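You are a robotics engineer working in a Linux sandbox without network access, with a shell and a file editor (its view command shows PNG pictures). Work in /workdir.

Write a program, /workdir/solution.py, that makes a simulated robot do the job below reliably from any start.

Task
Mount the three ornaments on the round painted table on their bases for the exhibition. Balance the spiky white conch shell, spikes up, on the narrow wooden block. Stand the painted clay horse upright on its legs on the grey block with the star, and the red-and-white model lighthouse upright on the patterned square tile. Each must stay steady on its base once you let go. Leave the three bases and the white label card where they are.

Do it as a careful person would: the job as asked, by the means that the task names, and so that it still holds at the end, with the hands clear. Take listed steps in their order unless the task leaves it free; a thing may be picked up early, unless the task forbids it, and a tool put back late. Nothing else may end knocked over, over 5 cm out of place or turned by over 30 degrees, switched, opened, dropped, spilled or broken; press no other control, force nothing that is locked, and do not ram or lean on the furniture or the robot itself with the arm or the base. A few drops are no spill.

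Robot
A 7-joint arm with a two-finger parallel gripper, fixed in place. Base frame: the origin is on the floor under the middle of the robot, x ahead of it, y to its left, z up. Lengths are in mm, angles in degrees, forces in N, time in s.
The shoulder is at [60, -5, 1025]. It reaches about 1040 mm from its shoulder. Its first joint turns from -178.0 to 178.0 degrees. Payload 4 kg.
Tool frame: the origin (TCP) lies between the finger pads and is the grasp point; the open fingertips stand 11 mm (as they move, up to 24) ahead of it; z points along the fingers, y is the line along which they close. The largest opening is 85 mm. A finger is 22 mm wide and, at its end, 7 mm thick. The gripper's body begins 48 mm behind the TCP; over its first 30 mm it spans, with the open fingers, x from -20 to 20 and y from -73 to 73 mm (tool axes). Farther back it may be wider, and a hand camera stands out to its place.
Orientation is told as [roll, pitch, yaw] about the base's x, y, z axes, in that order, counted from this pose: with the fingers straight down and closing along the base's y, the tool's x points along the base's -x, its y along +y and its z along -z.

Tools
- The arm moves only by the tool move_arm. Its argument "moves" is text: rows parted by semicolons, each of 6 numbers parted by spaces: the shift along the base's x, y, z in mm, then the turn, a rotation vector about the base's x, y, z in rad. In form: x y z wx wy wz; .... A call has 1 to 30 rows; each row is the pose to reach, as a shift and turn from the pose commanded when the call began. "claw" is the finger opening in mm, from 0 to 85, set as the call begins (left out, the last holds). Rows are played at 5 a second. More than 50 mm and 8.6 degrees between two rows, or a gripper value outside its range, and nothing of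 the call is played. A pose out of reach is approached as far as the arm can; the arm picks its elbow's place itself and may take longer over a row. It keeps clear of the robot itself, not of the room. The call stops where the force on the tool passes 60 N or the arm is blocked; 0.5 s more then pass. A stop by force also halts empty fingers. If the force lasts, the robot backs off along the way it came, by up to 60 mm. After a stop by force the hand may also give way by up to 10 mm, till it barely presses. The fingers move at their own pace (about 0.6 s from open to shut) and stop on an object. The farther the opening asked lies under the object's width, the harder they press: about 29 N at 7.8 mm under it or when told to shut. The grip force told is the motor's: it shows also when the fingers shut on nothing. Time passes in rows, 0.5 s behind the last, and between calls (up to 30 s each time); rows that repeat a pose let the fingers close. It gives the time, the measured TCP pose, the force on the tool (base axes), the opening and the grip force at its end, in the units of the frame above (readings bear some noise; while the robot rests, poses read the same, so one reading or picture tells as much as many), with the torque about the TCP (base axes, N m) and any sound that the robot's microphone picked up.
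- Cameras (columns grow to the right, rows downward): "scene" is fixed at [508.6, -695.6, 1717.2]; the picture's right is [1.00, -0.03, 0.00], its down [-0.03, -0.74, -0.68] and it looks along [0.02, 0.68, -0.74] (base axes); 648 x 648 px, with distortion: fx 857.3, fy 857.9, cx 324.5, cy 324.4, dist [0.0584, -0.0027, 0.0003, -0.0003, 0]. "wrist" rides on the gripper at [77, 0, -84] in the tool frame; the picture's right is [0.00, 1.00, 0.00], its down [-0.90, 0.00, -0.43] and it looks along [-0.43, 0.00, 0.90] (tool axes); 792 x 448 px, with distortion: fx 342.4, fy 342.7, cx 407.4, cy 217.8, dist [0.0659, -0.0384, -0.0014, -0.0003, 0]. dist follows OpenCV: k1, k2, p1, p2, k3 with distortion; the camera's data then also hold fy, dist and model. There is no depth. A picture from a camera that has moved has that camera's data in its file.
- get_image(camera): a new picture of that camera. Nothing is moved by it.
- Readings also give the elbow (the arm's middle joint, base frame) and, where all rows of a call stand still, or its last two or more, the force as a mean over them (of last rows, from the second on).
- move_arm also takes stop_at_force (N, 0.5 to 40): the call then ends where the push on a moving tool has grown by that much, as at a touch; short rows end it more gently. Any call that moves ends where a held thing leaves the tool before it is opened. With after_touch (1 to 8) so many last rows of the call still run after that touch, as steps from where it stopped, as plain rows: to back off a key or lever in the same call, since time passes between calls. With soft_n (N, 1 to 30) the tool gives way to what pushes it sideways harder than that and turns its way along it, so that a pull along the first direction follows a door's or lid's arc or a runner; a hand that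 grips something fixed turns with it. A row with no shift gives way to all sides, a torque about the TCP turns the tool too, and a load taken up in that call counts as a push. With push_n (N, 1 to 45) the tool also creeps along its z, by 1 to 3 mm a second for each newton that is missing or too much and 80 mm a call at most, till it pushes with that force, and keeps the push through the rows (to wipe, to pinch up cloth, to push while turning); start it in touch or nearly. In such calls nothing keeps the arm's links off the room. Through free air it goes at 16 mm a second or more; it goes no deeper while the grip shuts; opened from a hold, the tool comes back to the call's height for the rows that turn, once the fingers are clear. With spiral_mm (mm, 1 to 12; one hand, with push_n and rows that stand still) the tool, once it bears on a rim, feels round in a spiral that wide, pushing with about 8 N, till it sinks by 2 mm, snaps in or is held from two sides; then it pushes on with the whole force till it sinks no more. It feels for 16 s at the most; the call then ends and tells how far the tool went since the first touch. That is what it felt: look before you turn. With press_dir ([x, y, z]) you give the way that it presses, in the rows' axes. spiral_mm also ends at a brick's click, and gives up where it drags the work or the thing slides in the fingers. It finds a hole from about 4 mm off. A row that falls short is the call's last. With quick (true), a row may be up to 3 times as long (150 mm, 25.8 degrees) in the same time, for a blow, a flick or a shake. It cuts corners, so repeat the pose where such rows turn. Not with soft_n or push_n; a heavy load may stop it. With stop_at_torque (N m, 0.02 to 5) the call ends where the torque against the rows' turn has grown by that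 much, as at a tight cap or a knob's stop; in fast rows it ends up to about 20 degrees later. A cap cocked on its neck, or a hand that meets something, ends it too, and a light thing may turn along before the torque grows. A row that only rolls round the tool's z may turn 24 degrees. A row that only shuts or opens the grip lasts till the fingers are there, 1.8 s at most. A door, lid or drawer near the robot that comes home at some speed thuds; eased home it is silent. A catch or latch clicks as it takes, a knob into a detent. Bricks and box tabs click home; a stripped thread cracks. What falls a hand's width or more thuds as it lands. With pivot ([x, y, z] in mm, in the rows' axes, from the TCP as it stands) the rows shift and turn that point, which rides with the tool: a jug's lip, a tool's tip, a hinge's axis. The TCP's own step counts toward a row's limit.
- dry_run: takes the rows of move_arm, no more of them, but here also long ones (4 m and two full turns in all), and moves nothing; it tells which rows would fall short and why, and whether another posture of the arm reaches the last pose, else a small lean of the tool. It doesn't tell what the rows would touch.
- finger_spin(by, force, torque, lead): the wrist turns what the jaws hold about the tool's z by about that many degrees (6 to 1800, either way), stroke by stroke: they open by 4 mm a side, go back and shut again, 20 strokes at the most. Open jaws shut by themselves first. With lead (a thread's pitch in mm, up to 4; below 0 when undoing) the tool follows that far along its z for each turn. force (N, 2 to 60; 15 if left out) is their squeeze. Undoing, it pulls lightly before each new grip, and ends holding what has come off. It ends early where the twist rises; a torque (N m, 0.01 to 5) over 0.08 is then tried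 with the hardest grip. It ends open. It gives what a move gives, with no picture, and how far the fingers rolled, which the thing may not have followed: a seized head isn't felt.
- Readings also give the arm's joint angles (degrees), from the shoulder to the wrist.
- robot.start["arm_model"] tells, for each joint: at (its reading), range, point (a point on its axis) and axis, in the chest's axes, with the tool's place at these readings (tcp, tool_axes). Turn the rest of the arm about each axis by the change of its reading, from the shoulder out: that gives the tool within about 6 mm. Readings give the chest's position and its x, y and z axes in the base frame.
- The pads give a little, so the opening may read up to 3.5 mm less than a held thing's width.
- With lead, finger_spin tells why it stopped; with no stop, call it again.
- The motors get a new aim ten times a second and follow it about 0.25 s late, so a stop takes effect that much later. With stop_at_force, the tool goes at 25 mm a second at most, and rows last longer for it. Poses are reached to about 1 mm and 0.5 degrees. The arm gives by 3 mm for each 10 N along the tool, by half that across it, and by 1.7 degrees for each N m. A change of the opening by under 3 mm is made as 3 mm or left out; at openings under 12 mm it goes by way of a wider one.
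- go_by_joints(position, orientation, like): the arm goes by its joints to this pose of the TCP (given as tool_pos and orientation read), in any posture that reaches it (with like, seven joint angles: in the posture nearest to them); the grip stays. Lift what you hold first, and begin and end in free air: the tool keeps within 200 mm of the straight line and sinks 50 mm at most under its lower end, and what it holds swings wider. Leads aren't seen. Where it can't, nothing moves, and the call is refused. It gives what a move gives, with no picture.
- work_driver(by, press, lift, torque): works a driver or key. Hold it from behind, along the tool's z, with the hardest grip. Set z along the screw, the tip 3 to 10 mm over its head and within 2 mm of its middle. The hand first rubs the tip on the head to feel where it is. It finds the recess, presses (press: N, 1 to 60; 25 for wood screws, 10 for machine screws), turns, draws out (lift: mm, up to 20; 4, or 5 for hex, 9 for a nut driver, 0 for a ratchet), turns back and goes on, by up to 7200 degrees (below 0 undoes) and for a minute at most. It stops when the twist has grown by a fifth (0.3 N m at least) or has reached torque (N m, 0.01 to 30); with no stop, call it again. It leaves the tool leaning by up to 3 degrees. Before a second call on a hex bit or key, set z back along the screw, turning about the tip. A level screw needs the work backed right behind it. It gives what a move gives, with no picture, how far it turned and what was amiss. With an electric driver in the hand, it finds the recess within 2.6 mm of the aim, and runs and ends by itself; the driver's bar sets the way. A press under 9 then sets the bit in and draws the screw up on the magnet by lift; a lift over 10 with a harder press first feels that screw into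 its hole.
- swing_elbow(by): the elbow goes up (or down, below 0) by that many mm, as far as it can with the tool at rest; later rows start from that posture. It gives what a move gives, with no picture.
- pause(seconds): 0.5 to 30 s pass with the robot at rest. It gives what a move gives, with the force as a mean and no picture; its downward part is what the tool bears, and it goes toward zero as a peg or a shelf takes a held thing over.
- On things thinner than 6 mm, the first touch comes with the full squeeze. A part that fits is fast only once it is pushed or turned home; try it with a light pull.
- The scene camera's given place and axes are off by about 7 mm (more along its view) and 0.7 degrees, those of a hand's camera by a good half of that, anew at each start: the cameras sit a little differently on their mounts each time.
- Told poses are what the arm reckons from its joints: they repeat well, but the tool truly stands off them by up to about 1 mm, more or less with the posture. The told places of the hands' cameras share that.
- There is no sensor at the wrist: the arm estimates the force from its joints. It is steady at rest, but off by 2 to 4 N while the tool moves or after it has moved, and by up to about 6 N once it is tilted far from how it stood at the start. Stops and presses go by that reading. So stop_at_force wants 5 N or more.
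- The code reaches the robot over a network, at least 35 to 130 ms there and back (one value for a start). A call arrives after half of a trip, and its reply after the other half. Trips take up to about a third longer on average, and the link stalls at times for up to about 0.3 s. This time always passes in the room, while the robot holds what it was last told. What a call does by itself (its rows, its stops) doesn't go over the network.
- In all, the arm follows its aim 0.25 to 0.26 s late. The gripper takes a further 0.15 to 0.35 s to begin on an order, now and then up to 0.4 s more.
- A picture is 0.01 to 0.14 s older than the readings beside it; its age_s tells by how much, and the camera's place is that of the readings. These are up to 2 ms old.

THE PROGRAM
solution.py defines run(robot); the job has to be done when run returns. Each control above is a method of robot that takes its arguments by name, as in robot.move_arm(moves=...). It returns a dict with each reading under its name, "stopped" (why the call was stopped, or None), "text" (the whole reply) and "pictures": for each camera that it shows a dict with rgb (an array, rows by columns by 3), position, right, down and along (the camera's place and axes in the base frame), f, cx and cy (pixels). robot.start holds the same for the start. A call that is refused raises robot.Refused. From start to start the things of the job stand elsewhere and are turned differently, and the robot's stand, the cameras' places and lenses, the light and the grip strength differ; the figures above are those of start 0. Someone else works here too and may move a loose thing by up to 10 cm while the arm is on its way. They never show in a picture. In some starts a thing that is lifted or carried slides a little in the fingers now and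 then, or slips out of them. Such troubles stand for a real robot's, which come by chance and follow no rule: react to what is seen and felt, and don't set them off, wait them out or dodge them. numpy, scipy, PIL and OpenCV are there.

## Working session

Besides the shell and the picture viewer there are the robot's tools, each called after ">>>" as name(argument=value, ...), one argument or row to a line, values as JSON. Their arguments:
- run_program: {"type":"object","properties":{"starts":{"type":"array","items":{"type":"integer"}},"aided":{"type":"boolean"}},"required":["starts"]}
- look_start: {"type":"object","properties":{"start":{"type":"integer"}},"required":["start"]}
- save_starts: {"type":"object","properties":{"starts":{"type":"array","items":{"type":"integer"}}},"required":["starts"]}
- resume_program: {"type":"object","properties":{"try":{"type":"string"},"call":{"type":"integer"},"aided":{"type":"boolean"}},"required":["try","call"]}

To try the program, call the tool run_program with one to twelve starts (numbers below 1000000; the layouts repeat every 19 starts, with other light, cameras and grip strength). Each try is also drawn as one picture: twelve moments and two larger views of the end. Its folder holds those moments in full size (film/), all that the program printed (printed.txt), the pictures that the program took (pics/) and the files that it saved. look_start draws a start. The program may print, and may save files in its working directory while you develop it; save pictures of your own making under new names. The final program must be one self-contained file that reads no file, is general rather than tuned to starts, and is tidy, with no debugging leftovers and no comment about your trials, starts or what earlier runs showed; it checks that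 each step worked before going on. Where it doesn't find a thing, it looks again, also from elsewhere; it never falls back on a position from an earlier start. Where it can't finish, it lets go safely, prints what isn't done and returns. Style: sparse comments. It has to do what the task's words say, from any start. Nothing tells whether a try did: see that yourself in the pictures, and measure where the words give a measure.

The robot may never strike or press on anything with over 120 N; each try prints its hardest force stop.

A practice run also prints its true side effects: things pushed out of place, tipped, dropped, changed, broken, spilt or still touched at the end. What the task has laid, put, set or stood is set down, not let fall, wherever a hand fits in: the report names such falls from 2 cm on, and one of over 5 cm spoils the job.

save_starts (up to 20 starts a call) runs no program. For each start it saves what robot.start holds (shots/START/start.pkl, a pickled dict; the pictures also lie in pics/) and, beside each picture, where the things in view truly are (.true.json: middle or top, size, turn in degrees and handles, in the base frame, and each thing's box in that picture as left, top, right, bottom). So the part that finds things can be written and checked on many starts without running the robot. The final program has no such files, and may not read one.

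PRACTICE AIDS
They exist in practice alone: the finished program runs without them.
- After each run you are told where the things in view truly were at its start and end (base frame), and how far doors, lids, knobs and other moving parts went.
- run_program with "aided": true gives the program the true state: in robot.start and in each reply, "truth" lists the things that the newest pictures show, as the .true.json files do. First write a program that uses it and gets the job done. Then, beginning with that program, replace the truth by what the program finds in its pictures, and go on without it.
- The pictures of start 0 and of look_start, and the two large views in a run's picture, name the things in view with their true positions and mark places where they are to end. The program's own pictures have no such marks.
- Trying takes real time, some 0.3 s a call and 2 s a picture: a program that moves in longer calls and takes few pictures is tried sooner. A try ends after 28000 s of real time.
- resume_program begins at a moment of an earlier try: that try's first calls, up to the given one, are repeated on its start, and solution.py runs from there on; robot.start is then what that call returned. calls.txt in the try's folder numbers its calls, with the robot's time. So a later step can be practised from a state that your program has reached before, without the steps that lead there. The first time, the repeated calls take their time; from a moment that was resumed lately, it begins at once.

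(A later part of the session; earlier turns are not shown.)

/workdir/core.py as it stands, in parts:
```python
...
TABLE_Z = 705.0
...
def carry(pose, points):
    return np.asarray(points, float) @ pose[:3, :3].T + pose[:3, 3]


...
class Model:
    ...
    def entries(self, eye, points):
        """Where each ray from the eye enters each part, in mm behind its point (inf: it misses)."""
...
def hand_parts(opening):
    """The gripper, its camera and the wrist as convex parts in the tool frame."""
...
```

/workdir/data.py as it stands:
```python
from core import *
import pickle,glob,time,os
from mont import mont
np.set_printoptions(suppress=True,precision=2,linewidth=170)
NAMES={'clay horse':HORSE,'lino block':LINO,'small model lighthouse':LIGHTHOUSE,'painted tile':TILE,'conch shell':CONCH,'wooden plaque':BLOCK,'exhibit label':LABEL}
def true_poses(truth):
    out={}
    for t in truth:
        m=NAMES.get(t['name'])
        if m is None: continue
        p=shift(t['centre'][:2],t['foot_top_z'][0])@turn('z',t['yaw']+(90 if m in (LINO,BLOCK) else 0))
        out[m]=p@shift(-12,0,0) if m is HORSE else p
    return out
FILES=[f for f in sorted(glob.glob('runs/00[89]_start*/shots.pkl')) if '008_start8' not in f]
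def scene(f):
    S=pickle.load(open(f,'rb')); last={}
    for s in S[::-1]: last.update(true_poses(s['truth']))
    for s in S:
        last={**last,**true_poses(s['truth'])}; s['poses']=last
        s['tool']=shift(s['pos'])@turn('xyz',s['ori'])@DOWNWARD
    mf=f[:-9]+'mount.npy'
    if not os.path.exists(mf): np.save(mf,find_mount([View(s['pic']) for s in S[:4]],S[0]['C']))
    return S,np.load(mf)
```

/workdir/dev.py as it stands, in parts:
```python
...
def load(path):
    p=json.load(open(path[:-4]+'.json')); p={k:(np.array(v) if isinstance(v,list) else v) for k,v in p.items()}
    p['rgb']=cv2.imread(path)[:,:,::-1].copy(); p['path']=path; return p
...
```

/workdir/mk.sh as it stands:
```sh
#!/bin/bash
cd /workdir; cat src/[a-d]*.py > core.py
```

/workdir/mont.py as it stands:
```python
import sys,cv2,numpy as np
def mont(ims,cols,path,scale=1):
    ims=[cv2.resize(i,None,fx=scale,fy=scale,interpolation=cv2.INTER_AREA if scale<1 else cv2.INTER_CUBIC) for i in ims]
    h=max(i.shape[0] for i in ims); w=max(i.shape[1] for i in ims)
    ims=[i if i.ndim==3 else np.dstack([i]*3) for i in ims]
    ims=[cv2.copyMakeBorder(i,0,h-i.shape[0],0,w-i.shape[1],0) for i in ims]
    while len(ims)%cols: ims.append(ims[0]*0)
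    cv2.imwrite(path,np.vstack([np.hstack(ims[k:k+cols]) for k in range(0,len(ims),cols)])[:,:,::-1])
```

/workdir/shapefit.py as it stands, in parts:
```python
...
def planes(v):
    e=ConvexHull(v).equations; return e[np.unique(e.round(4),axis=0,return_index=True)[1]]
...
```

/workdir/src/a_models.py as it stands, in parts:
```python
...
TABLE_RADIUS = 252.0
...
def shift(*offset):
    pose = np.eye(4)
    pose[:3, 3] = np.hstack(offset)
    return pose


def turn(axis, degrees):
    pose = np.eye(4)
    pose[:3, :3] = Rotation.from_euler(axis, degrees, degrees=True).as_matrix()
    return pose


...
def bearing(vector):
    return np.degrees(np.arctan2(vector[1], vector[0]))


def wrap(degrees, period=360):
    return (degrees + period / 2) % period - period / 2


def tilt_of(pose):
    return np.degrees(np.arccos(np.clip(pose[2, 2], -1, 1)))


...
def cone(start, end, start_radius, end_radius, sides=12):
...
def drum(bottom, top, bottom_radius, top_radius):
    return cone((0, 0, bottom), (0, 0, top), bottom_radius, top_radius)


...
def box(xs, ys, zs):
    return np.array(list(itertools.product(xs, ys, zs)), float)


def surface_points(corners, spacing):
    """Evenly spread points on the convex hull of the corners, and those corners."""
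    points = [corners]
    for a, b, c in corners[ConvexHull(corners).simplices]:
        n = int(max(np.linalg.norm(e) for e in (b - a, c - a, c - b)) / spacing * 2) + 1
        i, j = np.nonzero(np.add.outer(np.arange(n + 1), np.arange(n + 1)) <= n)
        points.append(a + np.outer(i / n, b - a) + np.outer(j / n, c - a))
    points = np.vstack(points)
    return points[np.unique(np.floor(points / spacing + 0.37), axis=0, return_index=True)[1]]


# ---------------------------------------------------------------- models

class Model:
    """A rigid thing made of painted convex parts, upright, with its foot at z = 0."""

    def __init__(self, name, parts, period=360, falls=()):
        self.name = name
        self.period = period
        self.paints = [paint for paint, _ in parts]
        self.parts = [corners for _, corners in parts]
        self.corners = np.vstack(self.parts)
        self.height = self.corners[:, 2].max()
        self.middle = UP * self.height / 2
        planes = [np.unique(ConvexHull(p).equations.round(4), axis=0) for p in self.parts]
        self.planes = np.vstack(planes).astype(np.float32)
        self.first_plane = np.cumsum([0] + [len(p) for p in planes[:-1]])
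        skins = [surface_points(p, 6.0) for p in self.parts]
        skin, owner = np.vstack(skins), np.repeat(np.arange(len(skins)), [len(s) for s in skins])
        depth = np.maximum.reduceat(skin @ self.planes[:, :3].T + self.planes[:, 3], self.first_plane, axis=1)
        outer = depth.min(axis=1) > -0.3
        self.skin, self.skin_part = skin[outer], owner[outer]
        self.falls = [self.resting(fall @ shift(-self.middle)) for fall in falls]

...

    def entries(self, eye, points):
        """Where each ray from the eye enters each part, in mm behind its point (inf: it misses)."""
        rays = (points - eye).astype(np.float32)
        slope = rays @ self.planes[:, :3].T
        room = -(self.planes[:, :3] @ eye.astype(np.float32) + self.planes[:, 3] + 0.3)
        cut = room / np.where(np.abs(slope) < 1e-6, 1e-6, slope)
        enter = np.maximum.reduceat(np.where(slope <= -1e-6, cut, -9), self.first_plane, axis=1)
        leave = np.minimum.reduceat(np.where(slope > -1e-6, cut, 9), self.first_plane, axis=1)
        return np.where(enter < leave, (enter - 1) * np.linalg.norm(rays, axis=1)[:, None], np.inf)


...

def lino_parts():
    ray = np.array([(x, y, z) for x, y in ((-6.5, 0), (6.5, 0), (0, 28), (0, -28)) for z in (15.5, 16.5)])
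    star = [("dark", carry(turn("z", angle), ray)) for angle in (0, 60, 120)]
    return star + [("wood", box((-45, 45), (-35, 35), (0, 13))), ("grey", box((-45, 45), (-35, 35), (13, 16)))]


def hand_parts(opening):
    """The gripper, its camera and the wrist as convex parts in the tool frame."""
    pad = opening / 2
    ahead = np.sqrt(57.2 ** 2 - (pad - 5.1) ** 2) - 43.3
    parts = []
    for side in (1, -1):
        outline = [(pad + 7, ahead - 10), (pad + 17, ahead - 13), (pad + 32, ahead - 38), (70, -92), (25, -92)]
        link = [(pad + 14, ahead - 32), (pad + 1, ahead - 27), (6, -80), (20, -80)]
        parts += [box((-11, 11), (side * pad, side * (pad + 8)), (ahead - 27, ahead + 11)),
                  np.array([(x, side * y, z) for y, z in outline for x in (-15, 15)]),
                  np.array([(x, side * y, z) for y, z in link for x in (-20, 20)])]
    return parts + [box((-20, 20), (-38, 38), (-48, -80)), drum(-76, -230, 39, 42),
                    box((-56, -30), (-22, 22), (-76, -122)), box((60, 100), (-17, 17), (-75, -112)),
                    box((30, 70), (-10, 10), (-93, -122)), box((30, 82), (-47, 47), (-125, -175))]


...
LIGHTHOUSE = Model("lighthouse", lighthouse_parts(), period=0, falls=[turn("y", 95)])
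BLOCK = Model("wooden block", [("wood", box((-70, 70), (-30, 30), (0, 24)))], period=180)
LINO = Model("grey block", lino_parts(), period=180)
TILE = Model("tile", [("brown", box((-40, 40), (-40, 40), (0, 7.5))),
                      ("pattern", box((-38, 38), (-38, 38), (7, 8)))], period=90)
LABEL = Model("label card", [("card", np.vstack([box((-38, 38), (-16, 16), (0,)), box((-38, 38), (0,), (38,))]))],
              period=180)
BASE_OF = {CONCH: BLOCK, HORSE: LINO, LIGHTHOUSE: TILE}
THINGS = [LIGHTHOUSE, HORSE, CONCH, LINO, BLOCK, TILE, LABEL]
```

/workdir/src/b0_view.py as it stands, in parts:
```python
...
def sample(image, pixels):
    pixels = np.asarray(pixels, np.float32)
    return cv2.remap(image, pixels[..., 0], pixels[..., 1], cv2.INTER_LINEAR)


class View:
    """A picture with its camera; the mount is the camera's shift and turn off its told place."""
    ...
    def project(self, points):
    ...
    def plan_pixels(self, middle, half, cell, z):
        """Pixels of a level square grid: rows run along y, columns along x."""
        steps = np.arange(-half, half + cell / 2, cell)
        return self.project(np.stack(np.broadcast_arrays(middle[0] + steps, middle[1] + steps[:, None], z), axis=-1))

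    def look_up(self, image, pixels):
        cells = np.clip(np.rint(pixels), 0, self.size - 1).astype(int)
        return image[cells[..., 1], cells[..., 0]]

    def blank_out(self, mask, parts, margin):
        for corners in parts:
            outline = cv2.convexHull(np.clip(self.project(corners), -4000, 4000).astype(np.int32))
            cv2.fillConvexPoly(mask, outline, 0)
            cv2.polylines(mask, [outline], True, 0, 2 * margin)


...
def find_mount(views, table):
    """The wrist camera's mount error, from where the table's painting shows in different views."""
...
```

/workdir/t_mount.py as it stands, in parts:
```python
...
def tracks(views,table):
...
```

```bash
cd /workdir; cat > t_m2.py <<'E'
exec(open('t_mount.py').read().split('for f in [FILES')[0])
f=FILES[8]; S,m=scene(f); V=[View(s['pic']) for s in S]; P,D,PL=tracks(V,S[0]['C'])
axes=np.array([v.told_axes for v in V])[P]; eyes=np.array([v.told_eye for v in V])[P]
def misses(t):
    ways=np.einsum("nkij,nkj->nki",axes,D@Rotation.from_rotvec(t[3:6]).as_matrix().T); st=eyes+axes@t[:3]; h=st[...,2:]-TABLE_Z
    hit=st-ways*h/ways[...,2:]; return np.linalg.norm((hit[:,0,:2]-hit[:,1,:2])*340/h.mean(1),axis=1)
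for mm in (m,find_mount(V[:4],S[0]['C'])):
    r=misses(mm); print(mm,(r<1).sum(),len(r))
    print(np.array([[np.median(r[(P==(i,j)).all(1)]) if (P==(i,j)).all(1).any() else 0 for j in range(8)] for i in range(8)]).round(1))
print([s['pic'].get('age_s') for s in S])
E
python t_m2.py
```

```text
[ 2.45  2.44 -0.53 -0.   -0.    0.01] 305 1802
[[ 0.   1.7  0.3  4.7  6.1  5.   6.1  2. ]
 [ 2.6  0.   3.1  1.6  5.3  4.5  5.5  4.7]
 [ 0.2  3.9  0.   4.1  1.8  1.2  2.1  1.9]
 [ 4.9  1.5  3.7  0.   4.2  8.3  4.1  1.6]
 [ 6.4  6.4  2.4  4.1  0.   2.5  0.9  8.9]
 [ 9.8  4.9  1.7 18.1  2.5  0.   3.6  5.3]
 [ 5.8  5.6  2.2  4.5  1.   3.   0.   4.8]
 [ 1.9  4.8  1.8  1.4  1.6  2.9  1.5  0. ]]
[-0.98  2.12  6.53 -0.    0.01  0.01] 488 1802
[[ 0.   1.7  0.2  6.4  7.3  1.8  3.4  0.8]
 [ 3.3  0.   2.9  0.2  8.   1.6  5.5  5.6]
 [ 0.1  3.7  0.   3.9  5.3  5.6  5.8  1.7]
 [ 6.4  0.2  3.8  0.   0.9  3.1  5.1  1. ]
 [ 7.2  8.3  5.3  1.1  0.  10.5  4.8  7.3]
 [ 7.1  1.7  6.  12.4 10.6  0.   8.2 11.1]
 [ 3.5  5.6  5.6  5.1  4.9  8.2  0.   9.2]
 [ 0.8  5.4  1.8  1.   6.4 10.   9.4  0. ]]
[0.042, 0.023, 0.029, 0.045, 0.037, 0.04, 0.041, 0.027]
```

```bash
cd /workdir; python -c "
from data import *
S,m=scene(FILES[8]); print(S[0]['C'])
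ims=[]
for s in S:
    v=View(s['pic']); ims.append(sample(v.rgb,v.plan_pixels((685,60),280,1.5,TABLE_Z))); print(s['pos'],s['ori'],(s['pic']['position']-s['tool'][:3,3])@s['tool'][:3,:3],s['pic']['along']@s['tool'][:3,:3])
mont(ims,4,'v/a.png',1)
"
```

```text
[683.  49. 705.]
[570.2, 114.4, 980.1] [-0.1, 0.0, -21.8] [ 76.36   0.12 -83.7 ] [-0.43  0.    0.9 ]
[702.8, 144.5, 980.3] [0.0, 0.0, -96.8] [ 76.71   0.62 -83.7 ] [-0.43  0.    0.9 ]
[718.4, 42.7, 979.8] [-0.1, 0.0, 173.9] [ 77.84  -0.12 -83.8 ] [-0.43 -0.    0.9 ]
[674.4, -50.4, 979.9] [0.1, -0.2, 75.9] [ 76.95  -0.59 -83.87] [-0.43  0.    0.9 ]
[584.6, -60.1, 885.1] [0.3, 0.2, 179.8] [ 77.89  -0.03 -83.93] [-0.43 -0.    0.9 ]
[610.0, 199.3, 885.2] [-0.1, 0.0, -167.8] [ 78.12   0.07 -83.8 ] [-0.43  0.    0.9 ]
[510.9, 39.5, 885.1] [-0.3, 0.0, -175.1] [ 77.96  -0.18 -83.7 ] [-0.43 -0.    0.9 ]
[740.2, -12.0, 884.1] [0.0, 0.1, -175.0] [ 77.69   0.56 -84.36] [-0.43 -0.    0.9 ]
```

View /workdir/v/a.png

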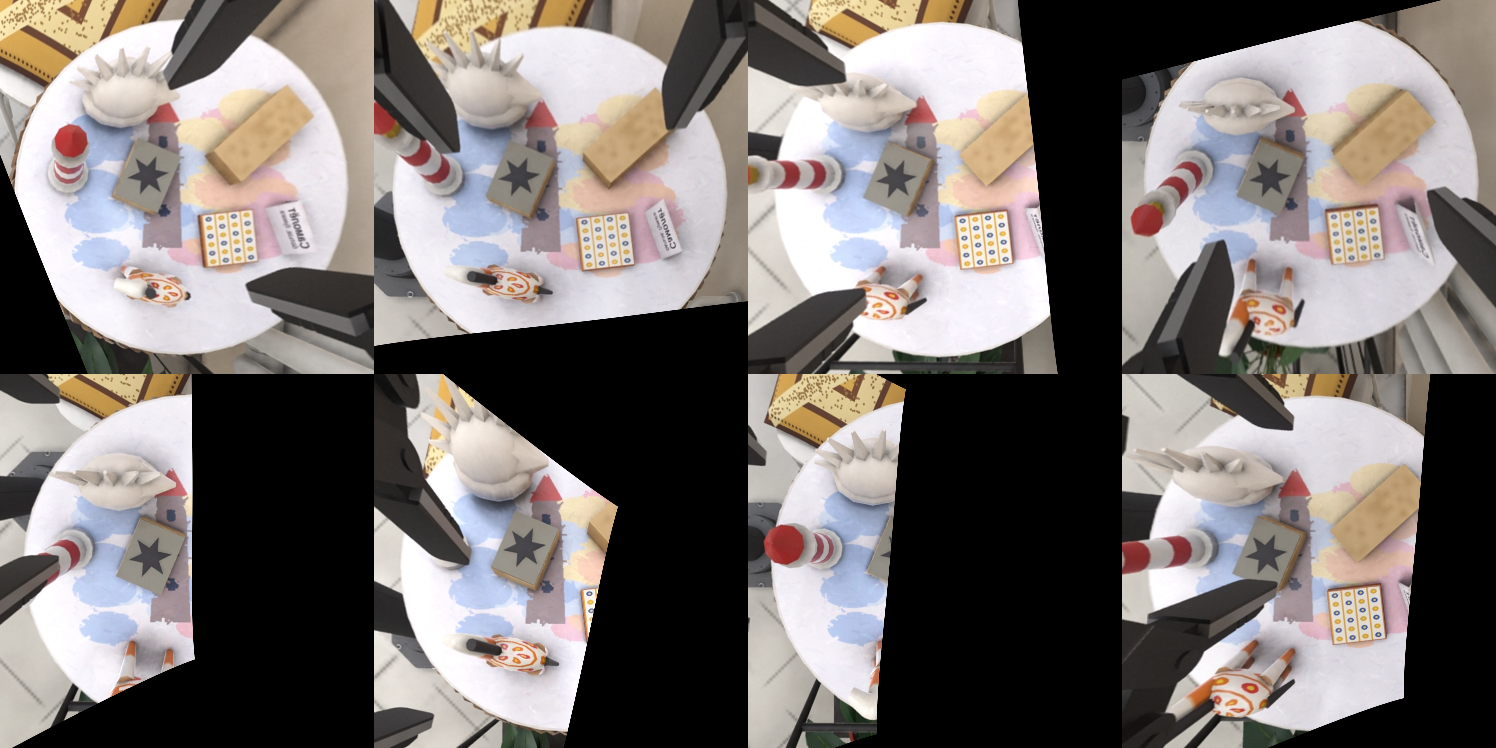

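```bash
cd /workdir; cat > t_col.py <<'E'
from data import *
def visible(model,pose,view):
    eye=carry(np.linalg.inv(pose),view.eye); e=model.entries(eye,model.skin)
    return e.min(1)>-1.5
ALL=[]
for f in FILES:
    S,m=scene(f)
    if f.endswith('start19/shots.pkl'): m=np.zeros(6)
    row=[]
    for k,s in enumerate(S):
        v=View(s['pic'],m); v.blank_out(v.free,[carry(s['tool'],p) for p in hand_parts(s['width'])[:6]],6)
        px=v.plan_pixels(s['C'],220,5,TABLE_Z); g=np.hypot(*np.mgrid[-220:221:5,-220:221:5])<220
        px=px[g&(v.look_up(v.free,px)>0)]; c=v.look_up(v.rgb,px); w=np.percentile(c,85,axis=0)
        if k in (0,2,4): row.append((w.astype(int).tolist(),round(float((c.max(1)>=254).mean()),2)))
        for mod,p in s['poses'].items():
            fr=v.free.copy(); v.blank_out(fr,[carry(q,pt) for o,q in s['poses'].items() if o is not mod and o.height>max(mod.height-40,50) for pt in o.parts],2)
            sil=np.ones_like(fr); v.blank_out(sil,[carry(p,pt) for pt in mod.parts],0) if 0 else [cv2.fillConvexPoly(sil,cv2.convexHull(np.clip(v.project(carry(p,pt)),-4000,4000).astype(np.int32)),0) for pt in mod.parts]
            fr&=cv2.erode(1-sil,np.ones((5,5)))
            ok=visible(mod,p,v); px=v.project(carry(p,mod.skin)); ok&=v.look_up(fr,px)>0
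            for paint in set(mod.paints):
                sel=ok&(np.array(mod.paints)[mod.skin_part]==paint)
                if sel.sum()>3: ALL.append((f,k,mod.name,paint,v.look_up(v.rgb,px[sel]),w))
        ALL.append((f,k,'table','table',c,w))
    print(f[5:-10],row)
pickle.dump(ALL,open('colours.pkl','wb'))
E
python t_col.py
```

```text
008_start10 [([209, 213, 230], 0.0), ([203, 207, 223], 0.0), ([212, 218, 234], 0.0)]
008_start13 [([222, 219, 232], 0.0), ([233, 231, 242], 0.03), ([244, 244, 254], 0.18)]
008_start15 [([255, 246, 250], 0.33), ([255, 253, 254], 0.41), ([232, 221, 225], 0.0)]
008_start16 [([205, 205, 226], 0.0), ([209, 209, 226], 0.0), ([207, 209, 227], 0.0)]
008_start18 [([214, 205, 213], 0.0), ([239, 231, 237], 0.0), ([203, 199, 208], 0.0)]
008_start2 [([224, 213, 220], 0.0), ([234, 224, 231], 0.0), ([232, 222, 231], 0.01)]
008_start5 [([232, 217, 217], 0.0), ([226, 210, 211], 0.0), ([217, 204, 204], 0.0)]
008_start7 [([178, 200, 232], 0.0), ([218, 244, 255], 0.28), ([202, 229, 255], 0.2)]
009_start19 [([243, 234, 244], 0.04), ([252, 246, 254], 0.19), ([242, 238, 246], 0.05)]
009_start20 [([219, 214, 228], 0.0), ([224, 221, 232], 0.0), ([209, 208, 223], 0.0)]
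009_start22 [([202, 198, 208], 0.0), ([201, 194, 206], 0.0), ([211, 208, 216], 0.0)]
009_start23 [([205, 201, 212], 0.0), ([245, 243, 251], 0.12), ([216, 216, 228], 0.0)]
009_start25 [([229, 221, 247], 0.08), ([216, 209, 223], 0.0), ([225, 220, 239], 0.02)]
009_start27 [([224, 226, 246], 0.04), ([218, 220, 239], 0.01), ([229, 233, 253], 0.14)]
009_start28 [([212, 201, 215], 0.0), ([221, 212, 224], 0.0), ([214, 209, 222], 0.0)]
009_start30 [([213, 220, 237], 0.0), ([230, 233, 246], 0.0), ([224, 229, 242], 0.0)]
009_start31 [([233, 228, 244], 0.07), ([229, 226, 237], 0.0), ([207, 206, 220], 0.0)]
009_start33 [([217, 221, 241], 0.03), ([231, 235, 247], 0.0), ([205, 211, 227], 0.0)]
009_start35 [([191, 194, 209], 0.0), ([223, 226, 239], 0.0), ([206, 210, 224], 0.0)]
009_start36 [([193, 196, 207], 0.0), ([186, 189, 195], 0.0), ([169, 173, 181], 0.0)]
```

```bash
cd /workdir; cat > t_col2.py <<'E'
from data import *
import collections
ALL=pickle.load(open('colours.pkl','rb'))
def feat(c,w):
    l=np.log((c+12.)/(w+12.)); return np.stack([l.mean(-1),l[...,0]-l[...,1],(l[...,0]+l[...,1])/2-l[...,2]],-1)
G=collections.defaultdict(list)
for f,k,n,p,c,w in ALL: G[(n,p)].append(feat(c,w))
ims=[]
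for key,L in G.items():
    X=np.vstack(L); M=np.array([np.median(x,0) for x in L if len(x)>10]); 
    print(key,len(X),'q10/50/90',*np.percentile(X,[10,50,90],axis=0).T,'| view sd',M.std(0) if len(M) else '')
    im=np.zeros((200,400,3),np.uint8)
    for o,(a,b,ra,rb) in enumerate([(0,2,(-2,.3),(-.4,1.2)),(1,2,(-.4,1.2),(-.4,1.2))]):
        H=np.histogram2d(X[:,b],X[:,a],200,(rb,ra))[0][::-1]; H=np.log1p(H)/np.log1p(H.max()); im[:,200*o:200*o+200]=cv2.applyColorMap(np.uint8(H*255),cv2.COLORMAP_INFERNO)[...,::-1]
    im[150,:]=80; im[:,250]=80; im[:,174]=80; im[:,0]=255; im[0]=255
    cv2.putText(im,key[0][:6]+' '+key[1],(3,15),0,.5,(255,255,255)); ims.append(im)
mont(ims,4,'v/a.png')
E
python t_col2.py
```

```text
('clay horse', 'dappled') 9497 q10/50/90 [-0.74 -0.26 -0.02] [0.01 0.12 0.43] [0.07 0.17 0.65] | view sd [0.08 0.03 0.03]
('clay horse', 'orange') 4031 q10/50/90 [-1.02 -0.65 -0.23] [0.06 0.3  0.52] [0.1  0.37 0.76] | view sd [0.21 0.11 0.14]
('clay horse', 'dark') 3278 q10/50/90 [-1.53 -1.21 -0.54] [-0.01  0.05  0.19] [0.   0.07 0.19] | view sd [0.26 0.03 0.04]
('clay horse', 'white') 8814 q10/50/90 [-0.72 -0.31 -0.06] [-0.    0.04  0.24] [0.04 0.09 0.35] | view sd [0.12 0.02 0.03]
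('grey block', 'dark') 7304 q10/50/90 [-1.2  -1.12 -0.51] [-0.03 -0.01  0.01] [-0.04  0.    0.1 ] | view sd [0.05 0.01 0.02]
('grey block', 'grey') 17795 q10/50/90 [-1.14 -0.54 -0.48] [-0.02  0.    0.12] [0.   0.1  0.31] | view sd [0.03 0.02 0.03]
('grey block', 'wood') 3017 q10/50/90 [-0.79 -0.66 -0.52] [0.12 0.17 0.22] [0.28 0.39 0.47] | view sd [0.08 0.04 0.08]
('lighthouse', 'white') 19097 q10/50/90 [-0.81 -0.38 -0.2 ] [-0.01  0.02  0.37] [0.02 0.06 0.21] | view sd [0.07 0.03 0.02]
('lighthouse', 'red') 16173 q10/50/90 [-1.14 -0.83 -0.32] [0.03 0.51 0.91] [0.05 0.25 0.52] | view sd [0.14 0.15 0.08]
('lighthouse', 'yellow') 730 q10/50/90 [-1.07 -0.8  -0.58] [0.03 0.1  0.65] [0.1  0.24 0.81] | view sd [0.13 0.2  0.12]
('tile', 'brown') 2877 q10/50/90 [-1.06 -0.46 -0.06] [0.04 0.19 0.41] [0.11 0.27 0.52] | view sd [0.28 0.12 0.13]
('conch shell', 'shell') 46964 q10/50/90 [-0.39 -0.21 -0.07] [0.01 0.03 0.05] [0.06 0.09 0.12] | view sd [0.04 0.01 0.02]
('wooden block', 'wood') 24090 q10/50/90 [-0.77 -0.39 -0.32] [0.13 0.15 0.2 ] [0.35 0.4  0.46] | view sd [0.05 0.01 0.03]
('label card', 'card') 9483 q10/50/90 [-0.55 -0.21 -0.05] [0.   0.02 0.04] [-0.    0.02  0.07] | view sd [0.07 0.01 0.02]
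('table', 'table') 697519 q10/50/90 [-0.57 -0.16  0.01] [-0.07  0.01  0.15] [-0.1   0.02  0.27] | view sd [0.03 0.01 0.02]
```

View /workdir/v/a.png

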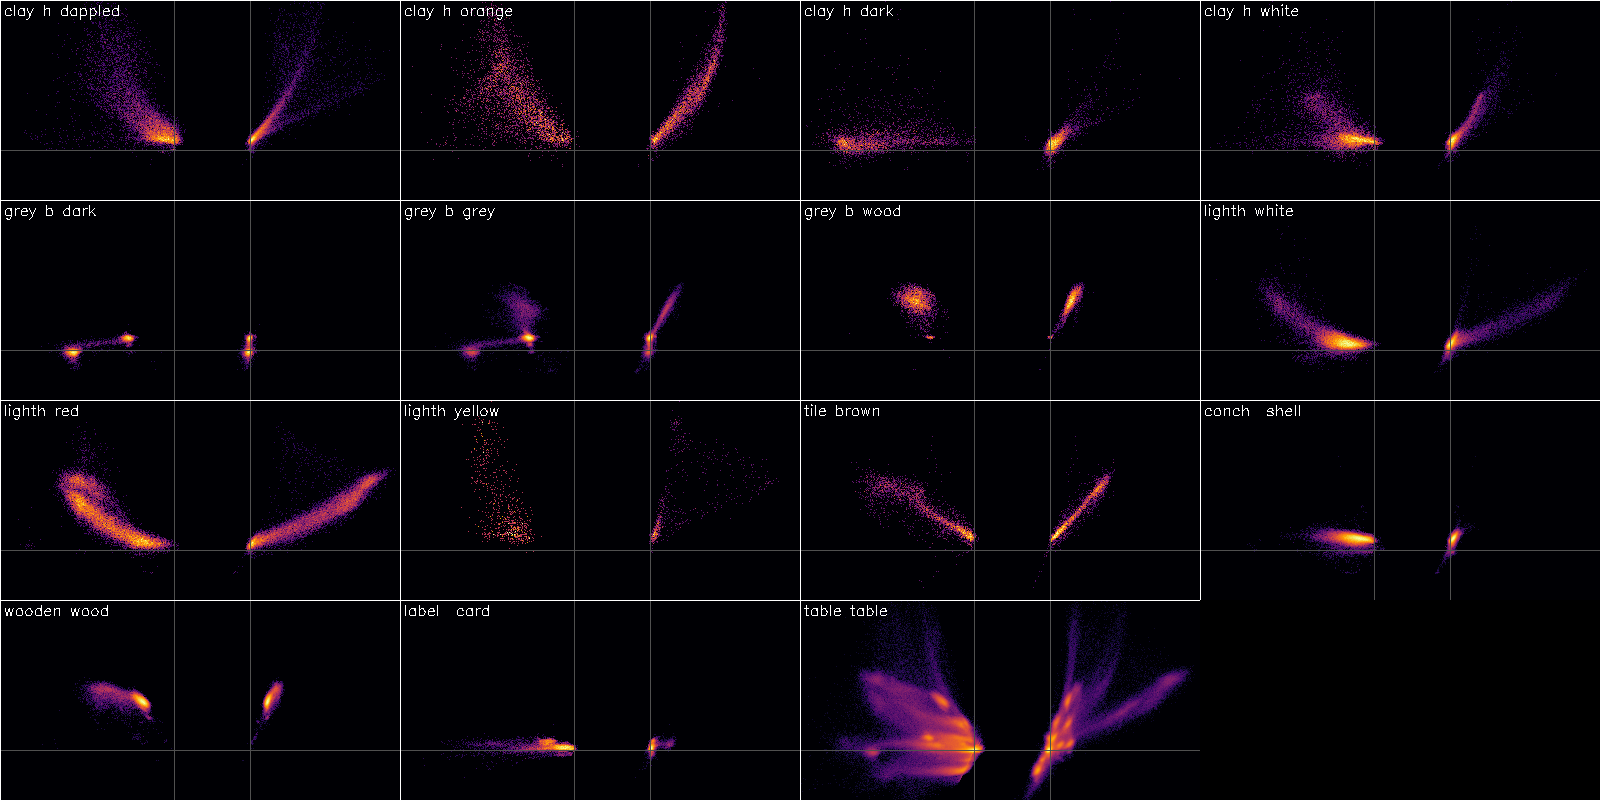

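```bash
cd /workdir; python - <<'E'
s=open('src/a_models.py').read()
a=s.index('def surface_points'); b=s.index('# ---------------------------------------------------------------- models')
s=s[:a]+'''def surface_points(corners, spacing):
    """Evenly spread points on the convex hull of the corners, and their normals."""
    hull = ConvexHull(corners)
    a, b, c = corners[hull.simplices].transpose(1, 0, 2)
    areas = np.cumsum(np.linalg.norm(np.cross(b - a, c - a), axis=1) / 2)
    marks = np.arange(spacing ** 2 / 2, areas[-1], spacing ** 2)
    face = np.searchsorted(areas, marks)
    u, v = np.outer((0.7549, 0.5698), np.arange(1, len(face) + 1))[..., None] % 1
    u, v = np.where(u + v > 1, 1 - u, u), np.where(u + v > 1, 1 - v, v)
    return a[face] + u * (b - a)[face] + v * (c - a)[face], hull.equations[face, :3]


'''+s[b:]
a=s.index('        skins = [surface_points'); b=s.index('        self.falls =')
s=s[:a]+'''        skins = [surface_points(p, 4.5) for p in self.parts]
        skin, normals = [np.vstack(rows) for rows in zip(*skins)]
        paints = np.repeat(self.paints, [len(points) for points, _ in skins])
        outer = self.depths(skin + 0.2 * normals).min(axis=1) > 0
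        self.skin, self.normals, self.skin_paints = skin[outer], normals[outer], paints[outer]
'''+s[b:]
s=s.replace('''    def entries(self''','''    def depths(self, points):
        return np.maximum.reduceat(points @ self.planes[:, :3].T + self.planes[:, 3], self.first_plane, axis=1)

    def entries(self''')
s=s.replace('''self.paints = [paint for paint, _ in parts]''','''self.paints = np.array([list(PAINTS).index(paint) for paint, _ in parts])''')
s=s.replace('''[("wood", box((-70, 70), (-30, 30), (0, 24)))], period=180)''','''[("wood", box((-70, 70), (-30, 30), zs)) for zs in ((0, 23), (23, 24))], period=180)''')
s=s.replace('''(0, 7.5))),
                      ("pattern", box((-38, 38), (-38, 38), (7, 8)))]''','''(0, 7))),
                      ("pattern", box((-39, 39), (-39, 39), (7, 8)))]''')
s=s.replace('''class Model:''','''# Blobs of share, lightness, its spread, redness and yellowness, as log ratios to the table's white.
PAINTS = {
    "shell": [(1, -0.22, 0.15, 0.03, 0.09)],
    "white": [(1, -0.3, 0.2, 0.03, 0.07)],
    "card": [(0.8, -0.18, 0.15, 0.02, 0.02), (0.2, -0.6, 0.25, 0.02, 0.02)],
    "dark": [(0.8, -1.35, 0.25, 0.04, 0.05), (0.2, -0.9, 0.25, 0.04, 0.05)],
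    "star": [(1, -1.14, 0.15, -0.01, 0.0)],
    "grey": [(1, -0.53, 0.12, -0.01, 0.1)],
    "wood": [(0.7, -0.38, 0.1, 0.15, 0.4), (0.3, -0.68, 0.15, 0.18, 0.42)],
    "brown": [(0.6, -0.95, 0.2, 0.36, 0.47), (0.4, -0.5, 0.2, 0.2, 0.28)],
    "red": [(0.8, -1.0, 0.18, 0.75, 0.4), (0.2, -0.7, 0.18, 0.4, 0.2)],
    "yellow": [(1, -0.9, 0.25, 0.15, 0.7)],
    "orange": [(0.7, -0.8, 0.22, 0.45, 0.6), (0.3, -0.5, 0.2, 0.22, 0.28)],
    "dappled": [(0.4, -0.15, 0.16, 0.03, 0.1), (0.3, -0.3, 0.18, 0.17, 0.24), (0.3, -0.6, 0.2, 0.4, 0.55)],
    "pattern": [(0.35, -0.05, 0.1, 0.01, 0.08), (0.25, -0.15, 0.12, 0.05, 0.25), (0.2, -0.3, 0.12, 0.12, 0.55),
                (0.2, -0.45, 0.2, -0.08, -0.12)],
}


class Model:''')
s=s.replace('''star = [("dark",''','''star = [("star",''')
open('src/a_models.py','w').write(s)
E
cat > src/b1_fit.py <<'E'


def colour_table():
    """How likely each paint is to show in each colour bin."""
    light, red, yellow = np.mgrid[:COLOUR_BINS[0], :COLOUR_BINS[1], :COLOUR_BINS[2]]
    table = np.zeros((len(PAINTS), *COLOUR_BINS))
    for likely, blobs in zip(table, PAINTS.values()):
        for share, lightness, spread, redness, yellowness in blobs:
            middle = colour_place(lightness, redness, yellowness)
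            blob = np.exp(-0.5 * (((light - middle[0]) * 0.1 / spread) ** 2
                                  + ((red - middle[1]) / 1.6) ** 2 + ((yellow - middle[2]) / 1.6) ** 2))
            likely += share * blob / blob.sum()
    return table.reshape(len(PAINTS), 1, -1)


def colour_place(lightness, redness, yellowness):
    return lightness / 0.1 + 18, np.arcsinh(redness / 0.07) * 6 + 9, np.arcsinh(yellowness / 0.1) * 6 + 11


COLOUR_BINS = 21, 31, 31
COLOUR_TABLE = colour_table()


class Shot(View):
    """A wrist picture with its edges and with the odds that a pixel shows a paint and not the ground."""

    def __init__(self, picture, mount, table, hand, held=()):
        super().__init__(picture, mount)
        self.blank_out(self.free, hand, 5)
        off_table, ground = np.ones_like(self.free), self.free.copy()
        self.blank_out(off_table, [table + cone((0, 0, -0.1), (0, 0, 0), TABLE_RADIUS, TABLE_RADIUS, 48)], 1)
        self.blank_out(ground, held, 8)
        logs = np.log(cv2.GaussianBlur(self.rgb.astype(np.float32), (0, 0), 0.8) + 12)
        top = logs[(ground > 0) & (off_table == 0)]
        logs -= np.percentile(top[::5] if len(top) > 2000 else logs[::4, ::4].reshape(-1, 3), 85, axis=0)
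        colours = logs @ np.float32([[1 / 3, 1, 0.5], [1 / 3, -1, 0.5], [1 / 3, 0, -1]])
        bins = np.ravel_multi_index(np.rint(colour_place(*colours.transpose(2, 0, 1))).astype(int), COLOUR_BINS, "clip")
        self.bins = bins + off_table.astype(int) * np.prod(COLOUR_BINS)
        counts = np.bincount(self.bins[ground > 0], minlength=2 * np.prod(COLOUR_BINS)).reshape(2, *COLOUR_BINS)
        counts = ndimage.gaussian_filter(counts + 0.3, (0, 0.8, 1, 1)).reshape(2, -1)
        odds = np.log(0.2 + 0.8 * COLOUR_TABLE / counts * counts.sum(axis=1, keepdims=True))
        self.odds = np.minimum(odds, 2.5).reshape(len(PAINTS), -1).astype(np.float32)
        dx, dy = [cv2.Sobel(colours * np.float32([1, 1.2, 1.2]), -1, *order, scale=1 / 8) for order in ((1, 0), (0, 1))]
        self.edges = np.dstack([(a * b).sum(axis=2) for a, b in ((dx, dx), (dx, dy), (dy, dy))])

    def odds_at(self, paints, pixels):
        return self.odds[paints, self.look_up(self.bins, pixels)]


def outline(model, pose, shot, free):
    """Visible contour samples: their points, pixels, outward normals and paints."""
    corners = carry(pose, model.corners)
    pixels = shot.project(corners)
    rows, first = [], 0
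    for part, count in enumerate(map(len, model.parts)):
        start = first + cv2.convexHull(pixels[first:first + count].astype(np.float32), returnPoints=False).ravel()
        end = np.roll(start, -1)
        lengths = np.linalg.norm(corners[end] - corners[start], axis=1)
        marks = np.arange(1.5, lengths.sum(), 3.0)
        side = np.searchsorted(np.cumsum(lengths), marks)
        rows.append(np.c_[start[side], end[side], np.full(len(side), part), (np.cumsum(lengths)[side] - marks) / lengths[side]])
        first += count
    rows = np.vstack(rows)
    (start, end, part), left = rows[:, :3].T.astype(int), rows[:, 3:]
    points = corners[start] * left + corners[end] * (1 - left)
    inverse = np.linalg.inv(pose)
    entries = model.entries(carry(inverse, shot.eye), carry(inverse, points))
    entries[np.arange(len(part)), part] = np.inf
    places = shot.project(points)
    keep = (entries.min(axis=1) > 0) & (shot.look_up(free, places) > 0)
    along = (pixels[end] - pixels[start])[keep]
    normals = along[:, ::-1] * (1, -1) / (np.linalg.norm(along, axis=1, keepdims=True) + 1e-9)
    return points[keep], places[keep], normals, model.paints[part[keep]]


def edges_across(shot, free, places, normals, paints, reach):
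    """Offsets along the normals, and how much each looks like the edge of that paint."""
    offsets = np.arange(-reach - 0.5, reach + 0.6, 0.5)
    pixels = places[:, None] + offsets[:, None] * normals[:, None]
    xx, xy, yy = sample(shot.edges, pixels).transpose(2, 0, 1)
    across = xx * normals[:, :1] ** 2 + 2 * xy * normals[:, :1] * normals[:, 1:] + yy * normals[:, 1:] ** 2
    strength = across / (across + 3 * (xx + yy - across) + 0.02 ** 2) * shot.look_up(free, pixels)
    strength *= np.clip(0.7 + 0.3 * shot.odds_at(paints[:, None], pixels - 2.5 * normals[:, None]), 0, 1)
    crest = (across[:, 1:-1] >= across[:, :-2]) & (across[:, 1:-1] > across[:, 2:])
    return offsets[1:-1], strength[:, 1:-1] * crest


def twisted(frame, twist):
    pose = shift(twist[:3])
    pose[:3, :3] = Rotation.from_rotvec(twist[3:], degrees=True).as_matrix()
    return frame @ pose @ np.linalg.inv(frame)


def fit(model, pose, sights, spread, frame=None, slacks=(6, 5, 4, 3, 2.5, 2, 1.5, 1.2, 1)):
    """Draws the model's contours to the edges. The spread says how far it may shift and turn in the frame."""
    frame = shift(carry(pose, model.middle)) if frame is None else frame
    twist, spread = np.zeros(6), np.array(spread, float)
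    for slack in slacks:
        now = twisted(frame, twist * spread)
        nudges = [twisted(frame, (twist + nudge) * spread) @ np.linalg.inv(now) for nudge in np.eye(6) * 0.01]
        normal, pull = np.eye(6), -twist
        for shot, free in sights:
            points, places, normals, paints = outline(model, now @ pose, shot, free)
            if len(points) < 8:
                continue
            width = slack * max(1, shot.focal[0] / np.linalg.norm(points.mean(axis=0) - shot.eye))
            offsets, strength = edges_across(shot, free, places, normals, paints, np.ceil(2.5 * width))
            strength = strength ** 2 * np.exp(-0.5 * (offsets / width) ** 2)
            total = strength.sum(axis=1) + 0.1
            weights = strength.sum(axis=1) / total / width ** 2 / 4
            moved = shot.project(np.array([carry(nudge, points) for nudge in nudges]))
            slopes = ((moved - places) * normals).sum(axis=2) / 0.01
            normal = normal + slopes * weights @ slopes.T
            pull = pull + slopes * weights @ (1.3 * strength @ offsets / total)
        twist = twist + np.linalg.solve(normal, pull)
    return twisted(frame, twist * spread) @ pose


def agreement(model, pose, shot, free):
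    """How much of the thing the shot shows, and how well its colours and its edges agree there."""
    eye = carry(np.linalg.inv(pose), shot.eye)
    rays = eye - model.skin
    facing = (rays * model.normals).sum(axis=1) / np.linalg.norm(rays, axis=1)
    front = np.flatnonzero(facing > 0.15)
    front = front[model.entries(eye, model.skin[front]).min(axis=1) > -1]
    pixels = shot.project(carry(pose, model.skin[front]))
    weights = facing[front] * shot.look_up(free, pixels)
    _, places, normals, paints = outline(model, pose, shot, free)
    if weights.sum() < 5 or len(places) < 8:
        return 0.0, 0.0, 0.0
    reach = np.ceil(max(2, 1.5 * shot.focal[0] / np.linalg.norm(eye - model.middle)))
    edges = edges_across(shot, free, places, normals, paints, reach)[1].max(axis=1).mean()
    colours = weights @ shot.odds_at(model.skin_paints[front], pixels) / weights.sum()
    return weights.sum() / facing[front].sum(), colours, edges


def guesses(model, stance, sights, middle, half, count):
    """The likeliest level poses of the model in this stance around the middle, by colour votes."""
    cell, margin = 5.0, 18
    size = int(2 * half / cell) + 1
    points = carry(stance, model.skin)
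    upper = np.flatnonzero((model.normals @ stance[2, :3] > -0.1) & (points[:, 2] > points[:, 2].max() * 0.3 - 2))
    upper = upper[::len(upper) // 150 + 1]
    on_top = model.normals[upper] @ stance[2, :3] > 0.5
    levels = np.rint(points[upper, 2] / 8).astype(int) * 8
    votes = {}
    for level in set(levels):
        pixels = [shot.plan_pixels(middle, half + margin * cell, cell, TABLE_Z + level) for shot, _ in sights]
        odds = np.array([shot.odds[:, shot.look_up(shot.bins, p)] for (shot, _), p in zip(sights, pixels)])
        seen = np.array([shot.look_up(free, p) for (shot, free), p in zip(sights, pixels)])
        either = odds[:, model.paints].max(axis=1) - 0.7
        for paint, top in set(zip(model.skin_paints[upper][levels == level], on_top[levels == level])):
            vote = odds[:, paint] if top else np.maximum(odds[:, paint], either)
            votes[level, paint, top] = cv2.GaussianBlur((vote * seen).sum(axis=0), (0, 0), 0.7)
    yaws = np.arange(0, 360 if tilt_of(stance) > 1 else model.period or 1, 10)
    scores = np.zeros((len(yaws), size, size), np.float32)
    for score, yaw in zip(scores, yaws):
        cells = np.rint(carry(turn("z", yaw), points[upper])[:, :2] / cell).astype(int) + margin
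        for (x, y), key in zip(cells, zip(levels, model.skin_paints[upper], on_top)):
            score += votes[key][y:y + size, x:x + size]
    peaks = np.argwhere(scores == ndimage.maximum_filter(scores, 5, mode=("wrap", "nearest", "nearest")))
    peaks = peaks[np.argsort(-scores[tuple(peaks.T)])[:count]]
    return [shift(middle[:2] - half + cell * np.array([x, y]), TABLE_Z) @ turn("z", yaws[k]) @ stance for k, y, x in peaks]
E
./mk.sh; python - <<'E'
s=open('/workdir/data.py').read()
s+='''
def shots_of(S,m,I=None):
    return [Shot(s['pic'],m,s['C'],[carry(s['tool'],p) for p in hand_parts(s['width'])[:6]]) for s in (S if I is None else [S[i] for i in I])]
def sights_of(model,shots,poses):
    out=[]
    for v in shots:
        fr=v.free.copy(); d=lambda o:np.linalg.norm(carry(poses[o],o.middle)-v.eye)
        for o,q in poses.items():
            if o is not model and o in BASE_OF and (model not in BASE_OF or (model in poses and d(o)<d(model))): v.blank_out(fr,[carry(q,p) for p in o.parts],3)
        out.append((v,fr))
    return out
def draw(model,pose,shot,free,size=240,half=95):
    c=carry(pose,model.middle); c0=shot.project(c); s=size/2/(half*shot.focal[0]/np.linalg.norm(shot.eye-c))
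    M=np.array([[s,0,size/2-s*c0[0]],[0,s,size/2-s*c0[1]]]); im=cv2.warpAffine(shot.rgb,M,(size,size),flags=cv2.INTER_CUBIC)
    for u in outline(model,pose,shot,free)[1]@M[:,:2].T+M[:,2]: cv2.circle(im,tuple(np.round(u).astype(int)),1,(0,200,0),-1)
    return im
def err(model,p,q):
    d=np.linalg.inv(q)@p; return np.r_[d[:2,3],wrap(bearing(d[:3,0]),model.period) if model.period else 0]
'''
open('/workdir/data.py','w').write(s)
E
cat > t_fit.py <<'E'
from data import *
FLAT=(10,10,.01,.01,.01,15)
S,m=scene(FILES[5]); t=time.time(); V=shots_of(S,m); print('prep',time.time()-t); P=S[0]['poses']; ims=[]
for mod in THINGS:
    si=sights_of(mod,V[:4],P); t=time.time(); p=fit(mod,P[mod],si,FLAT); t1=time.time(); A=[agreement(mod,p,*s) for s in si]; t2=time.time()
    G=guesses(mod,np.eye(4),si,S[0]['C'],250,3); t3=time.time()
    print(mod.name,len(mod.skin),err(mod,p,P[mod]),np.array(A).T.round(2).tolist(),[err(mod,g,P[mod]).round().tolist() for g in G],np.diff([t,t1,t2,t3]))
    ims+=[draw(mod,p,*si[k],220,60 if mod in (TILE,LINO,LABEL) else 90) for k in (0,1,3)]
mont([ims[3*i+j] for j in range(3) for i in range(7)],7,'v/a.png')
E
python t_fit.py
```

```text
prep 0.3651273250579834
lighthouse 1046 [ 0.13 -0.37  0.  ] [[1.0, 0.74, 1.0, 0.93], [1.03, 0.94, 1.23, 1.09], [0.54, 0.47, 0.54, 0.51]] [[1.0, 0.0, 0.0], [103.0, -80.0, 0.0], [269.0, 344.0, 0.0]] [0.09 0.01 0.13]
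clay horse 1053 [ 1.04  0.4  -0.66] [[1.0, 1.0, 0.84, 0.07], [0.76, 0.95, 1.37, 1.88], [0.49, 0.5, 0.62, 0.66]] [[3.0, -2.0, -4.0], [-203.0, -118.0, -54.0], [-188.0, -134.0, 106.0]] [0.11 0.01 0.13]
conch shell 1585 [-0.23  0.43  0.12] [[0.93, 1.0, 0.82, 1.0], [1.48, 1.56, 1.91, 1.58], [0.57, 0.52, 0.54, 0.57]] [[-3.0, 1.0, -170.0], [-3.0, -4.0, 0.0], [-348.0, -319.0, 20.0]] [0.12 0.02 0.13]
grey block 897 [0.19 0.44 0.01] [[1.0, 1.0, 1.0, 1.0], [1.51, 1.35, 1.17, 1.37], [0.62, 0.48, 0.33, 0.59]] [[1.0, -1.0, 3.0], [1.0, 4.0, 73.0], [50.0, -12.0, -17.0]] [0.06 0.01 0.05]
wooden block 1303 [ 0.21  0.09 -0.01] [[1.0, 0.76, 0.86, 1.0], [2.02, 1.76, 1.4, 1.4], [0.91, 0.89, 0.93, 0.88]] [[3.0, 4.0, 0.0], [-22.0, 44.0, -90.0], [163.0, 329.0, 50.0]] [0.05 0.   0.04]
tile 759 [ 0.27  0.2  -0.22] [[1.0, 1.0, 1.0, 1.0], [0.48, 0.59, 0.6, 0.58], [0.62, 0.71, 0.68, 0.61]] [[4.0, 2.0, -3.0], [-14.0, 217.0, -23.0], [215.0, -195.0, -43.0]] [0.05 0.   0.03]
label card 490 [-0.88  0.2   0.03] [[0.93, 1.0, 0.29, 0.79], [1.12, 1.07, 1.63, 0.29], [0.6, 0.75, 0.74, 0.52]] [[-8.0, -5.0, 0.0], [53.0, -318.0, -20.0], [244.0, -142.0, 20.0]] [0.02 0.   0.05]
```

View /workdir/v/a.png

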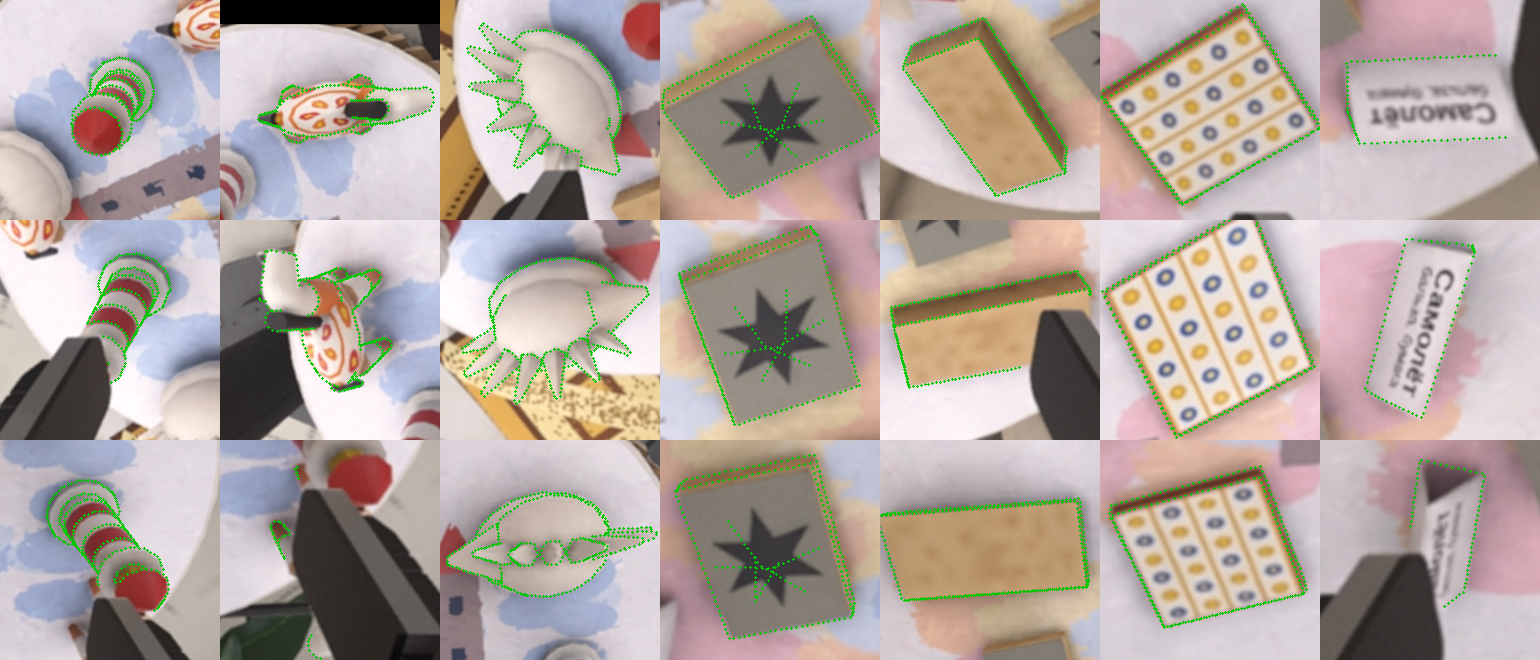

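```bash
cd /workdir; python - <<'E'
s=open('src/a_models.py').read()
a=s.index('def lino_parts'); b=s.index('def hand_parts')
s=s[:a]+s[b:]
s=s.replace('''LINO = Model("grey block", lino_parts(), period=180)''','''LINO = Model("grey block", [("wood", box((-45, 45), (-35, 35), (0, 13))), ("grey", box((-45, 45), (-35, 35), (13, 16))),
                            ("star", drum(15, 16.5, 14, 14))], period=180)''')
s=s.replace('''"grey": [(1, -0.53, 0.12, -0.01, 0.1)]''','''"grey": [(0.9, -0.53, 0.12, -0.01, 0.1), (0.1, -1.0, 0.2, -0.01, 0.02)]''')
open('src/a_models.py','w').write(s)
E
./mk.sh; cat > t_search.py <<'E'
from data import *
import multiprocessing as mp
FLAT=(10,10,.01,.01,.01,15)
def one(f):
    cv2.setNumThreads(0)
    S,m=scene(f); out=[]
    for mode,I,mm in (('survey0',range(4),m*0),('single',[4],m),('single',[5],m),('single',[6],m),('single',[2],m)):
        if 'start19/' in f: mm=m*0
        V=shots_of(S,mm,I); P=S[list(I)[-1]]['poses']
        for mod in THINGS:
            si=sights_of(mod,V,P)
            if mode=='single' and agreement(mod,P[mod],*si[0])[0]<.4: continue
            G=guesses(mod,np.eye(4),si,S[0]['C'],225,6)
            for k,g in enumerate(G+[P[mod]]):
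                p=fit(mod,g,si,FLAT); A=np.array([agreement(mod,p,*s) for s in si]); e=err(mod,p,P[mod])
                out.append((f,mode,list(I)[0],mod.name,k if k<len(G) else -1,e,A))
    return out
if __name__=='__main__':
    with mp.Pool(2) as p: R=sum(p.map(one,FILES),[])
    pickle.dump(R,open('search.pkl','wb'))
E
export OMP_NUM_THREADS=1 OPENBLAS_NUM_THREADS=1; time python t_search.py; cat > t_rep.py <<'E'
from data import *
import collections,matplotlib; matplotlib.use('Agg'); import matplotlib.pyplot as plt
R=pickle.load(open('search.pkl','rb'))
fig,ax=plt.subplots(2,7,figsize=(20,7))
for j,mod in enumerate(THINGS):
  for i,mode in enumerate(('survey0','single')):
    rs=[r for r in R if r[1]==mode and r[3]==mod.name]
    good=lambda e:np.hypot(*e[:2])<6 and abs(e[2])<8
    X=np.array([[*(r[6][:,0]@r[6][:,1:]/max(r[6][:,0].sum(),1e-9)),good(r[5]),r[6][:,0].mean(),np.hypot(*r[5][:2])<25] for r in rs])
    X=X[X[:,3]>.3]
    ax[i,j].scatter(X[:,0],X[:,1],c=['g' if x[2] else 'orange' if x[4] else 'r' for x in X],s=6); ax[i,j].set_title(mod.name+' '+mode); ax[i,j].set_xlim(-1,2.3); ax[i,j].set_ylim(0,1); ax[i,j].grid()
    G=collections.defaultdict(list)
    for r in rs: G[r[0],r[2]].append(r)
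    rank=[min([r[4] for r in g if r[4]>=0 and good(r[5])],default=9) for g in G.values()]
    E=np.array([r[5] for r in rs if r[4]<0])
    print(mod.name,mode,'rank hist',np.bincount(rank),'mean',E.mean(0),'sd',E.std(0),'max',abs(E).max(0))
plt.tight_layout(); plt.savefig('v/a.png',dpi=78)
E
python t_rep.py
```

```text
real	1m22.465s
user	2m27.650s
sys	0m0.685s
Traceback (most recent call last):
  File "/workdir/t_rep.py", line 2, in <module>
    import collections,matplotlib; matplotlib.use('Agg'); import matplotlib.pyplot as plt
    ^^^^^^^^^^^^^^^^^^^^^^^^^^^^^
ModuleNotFoundError: No module named 'matplotlib'
```

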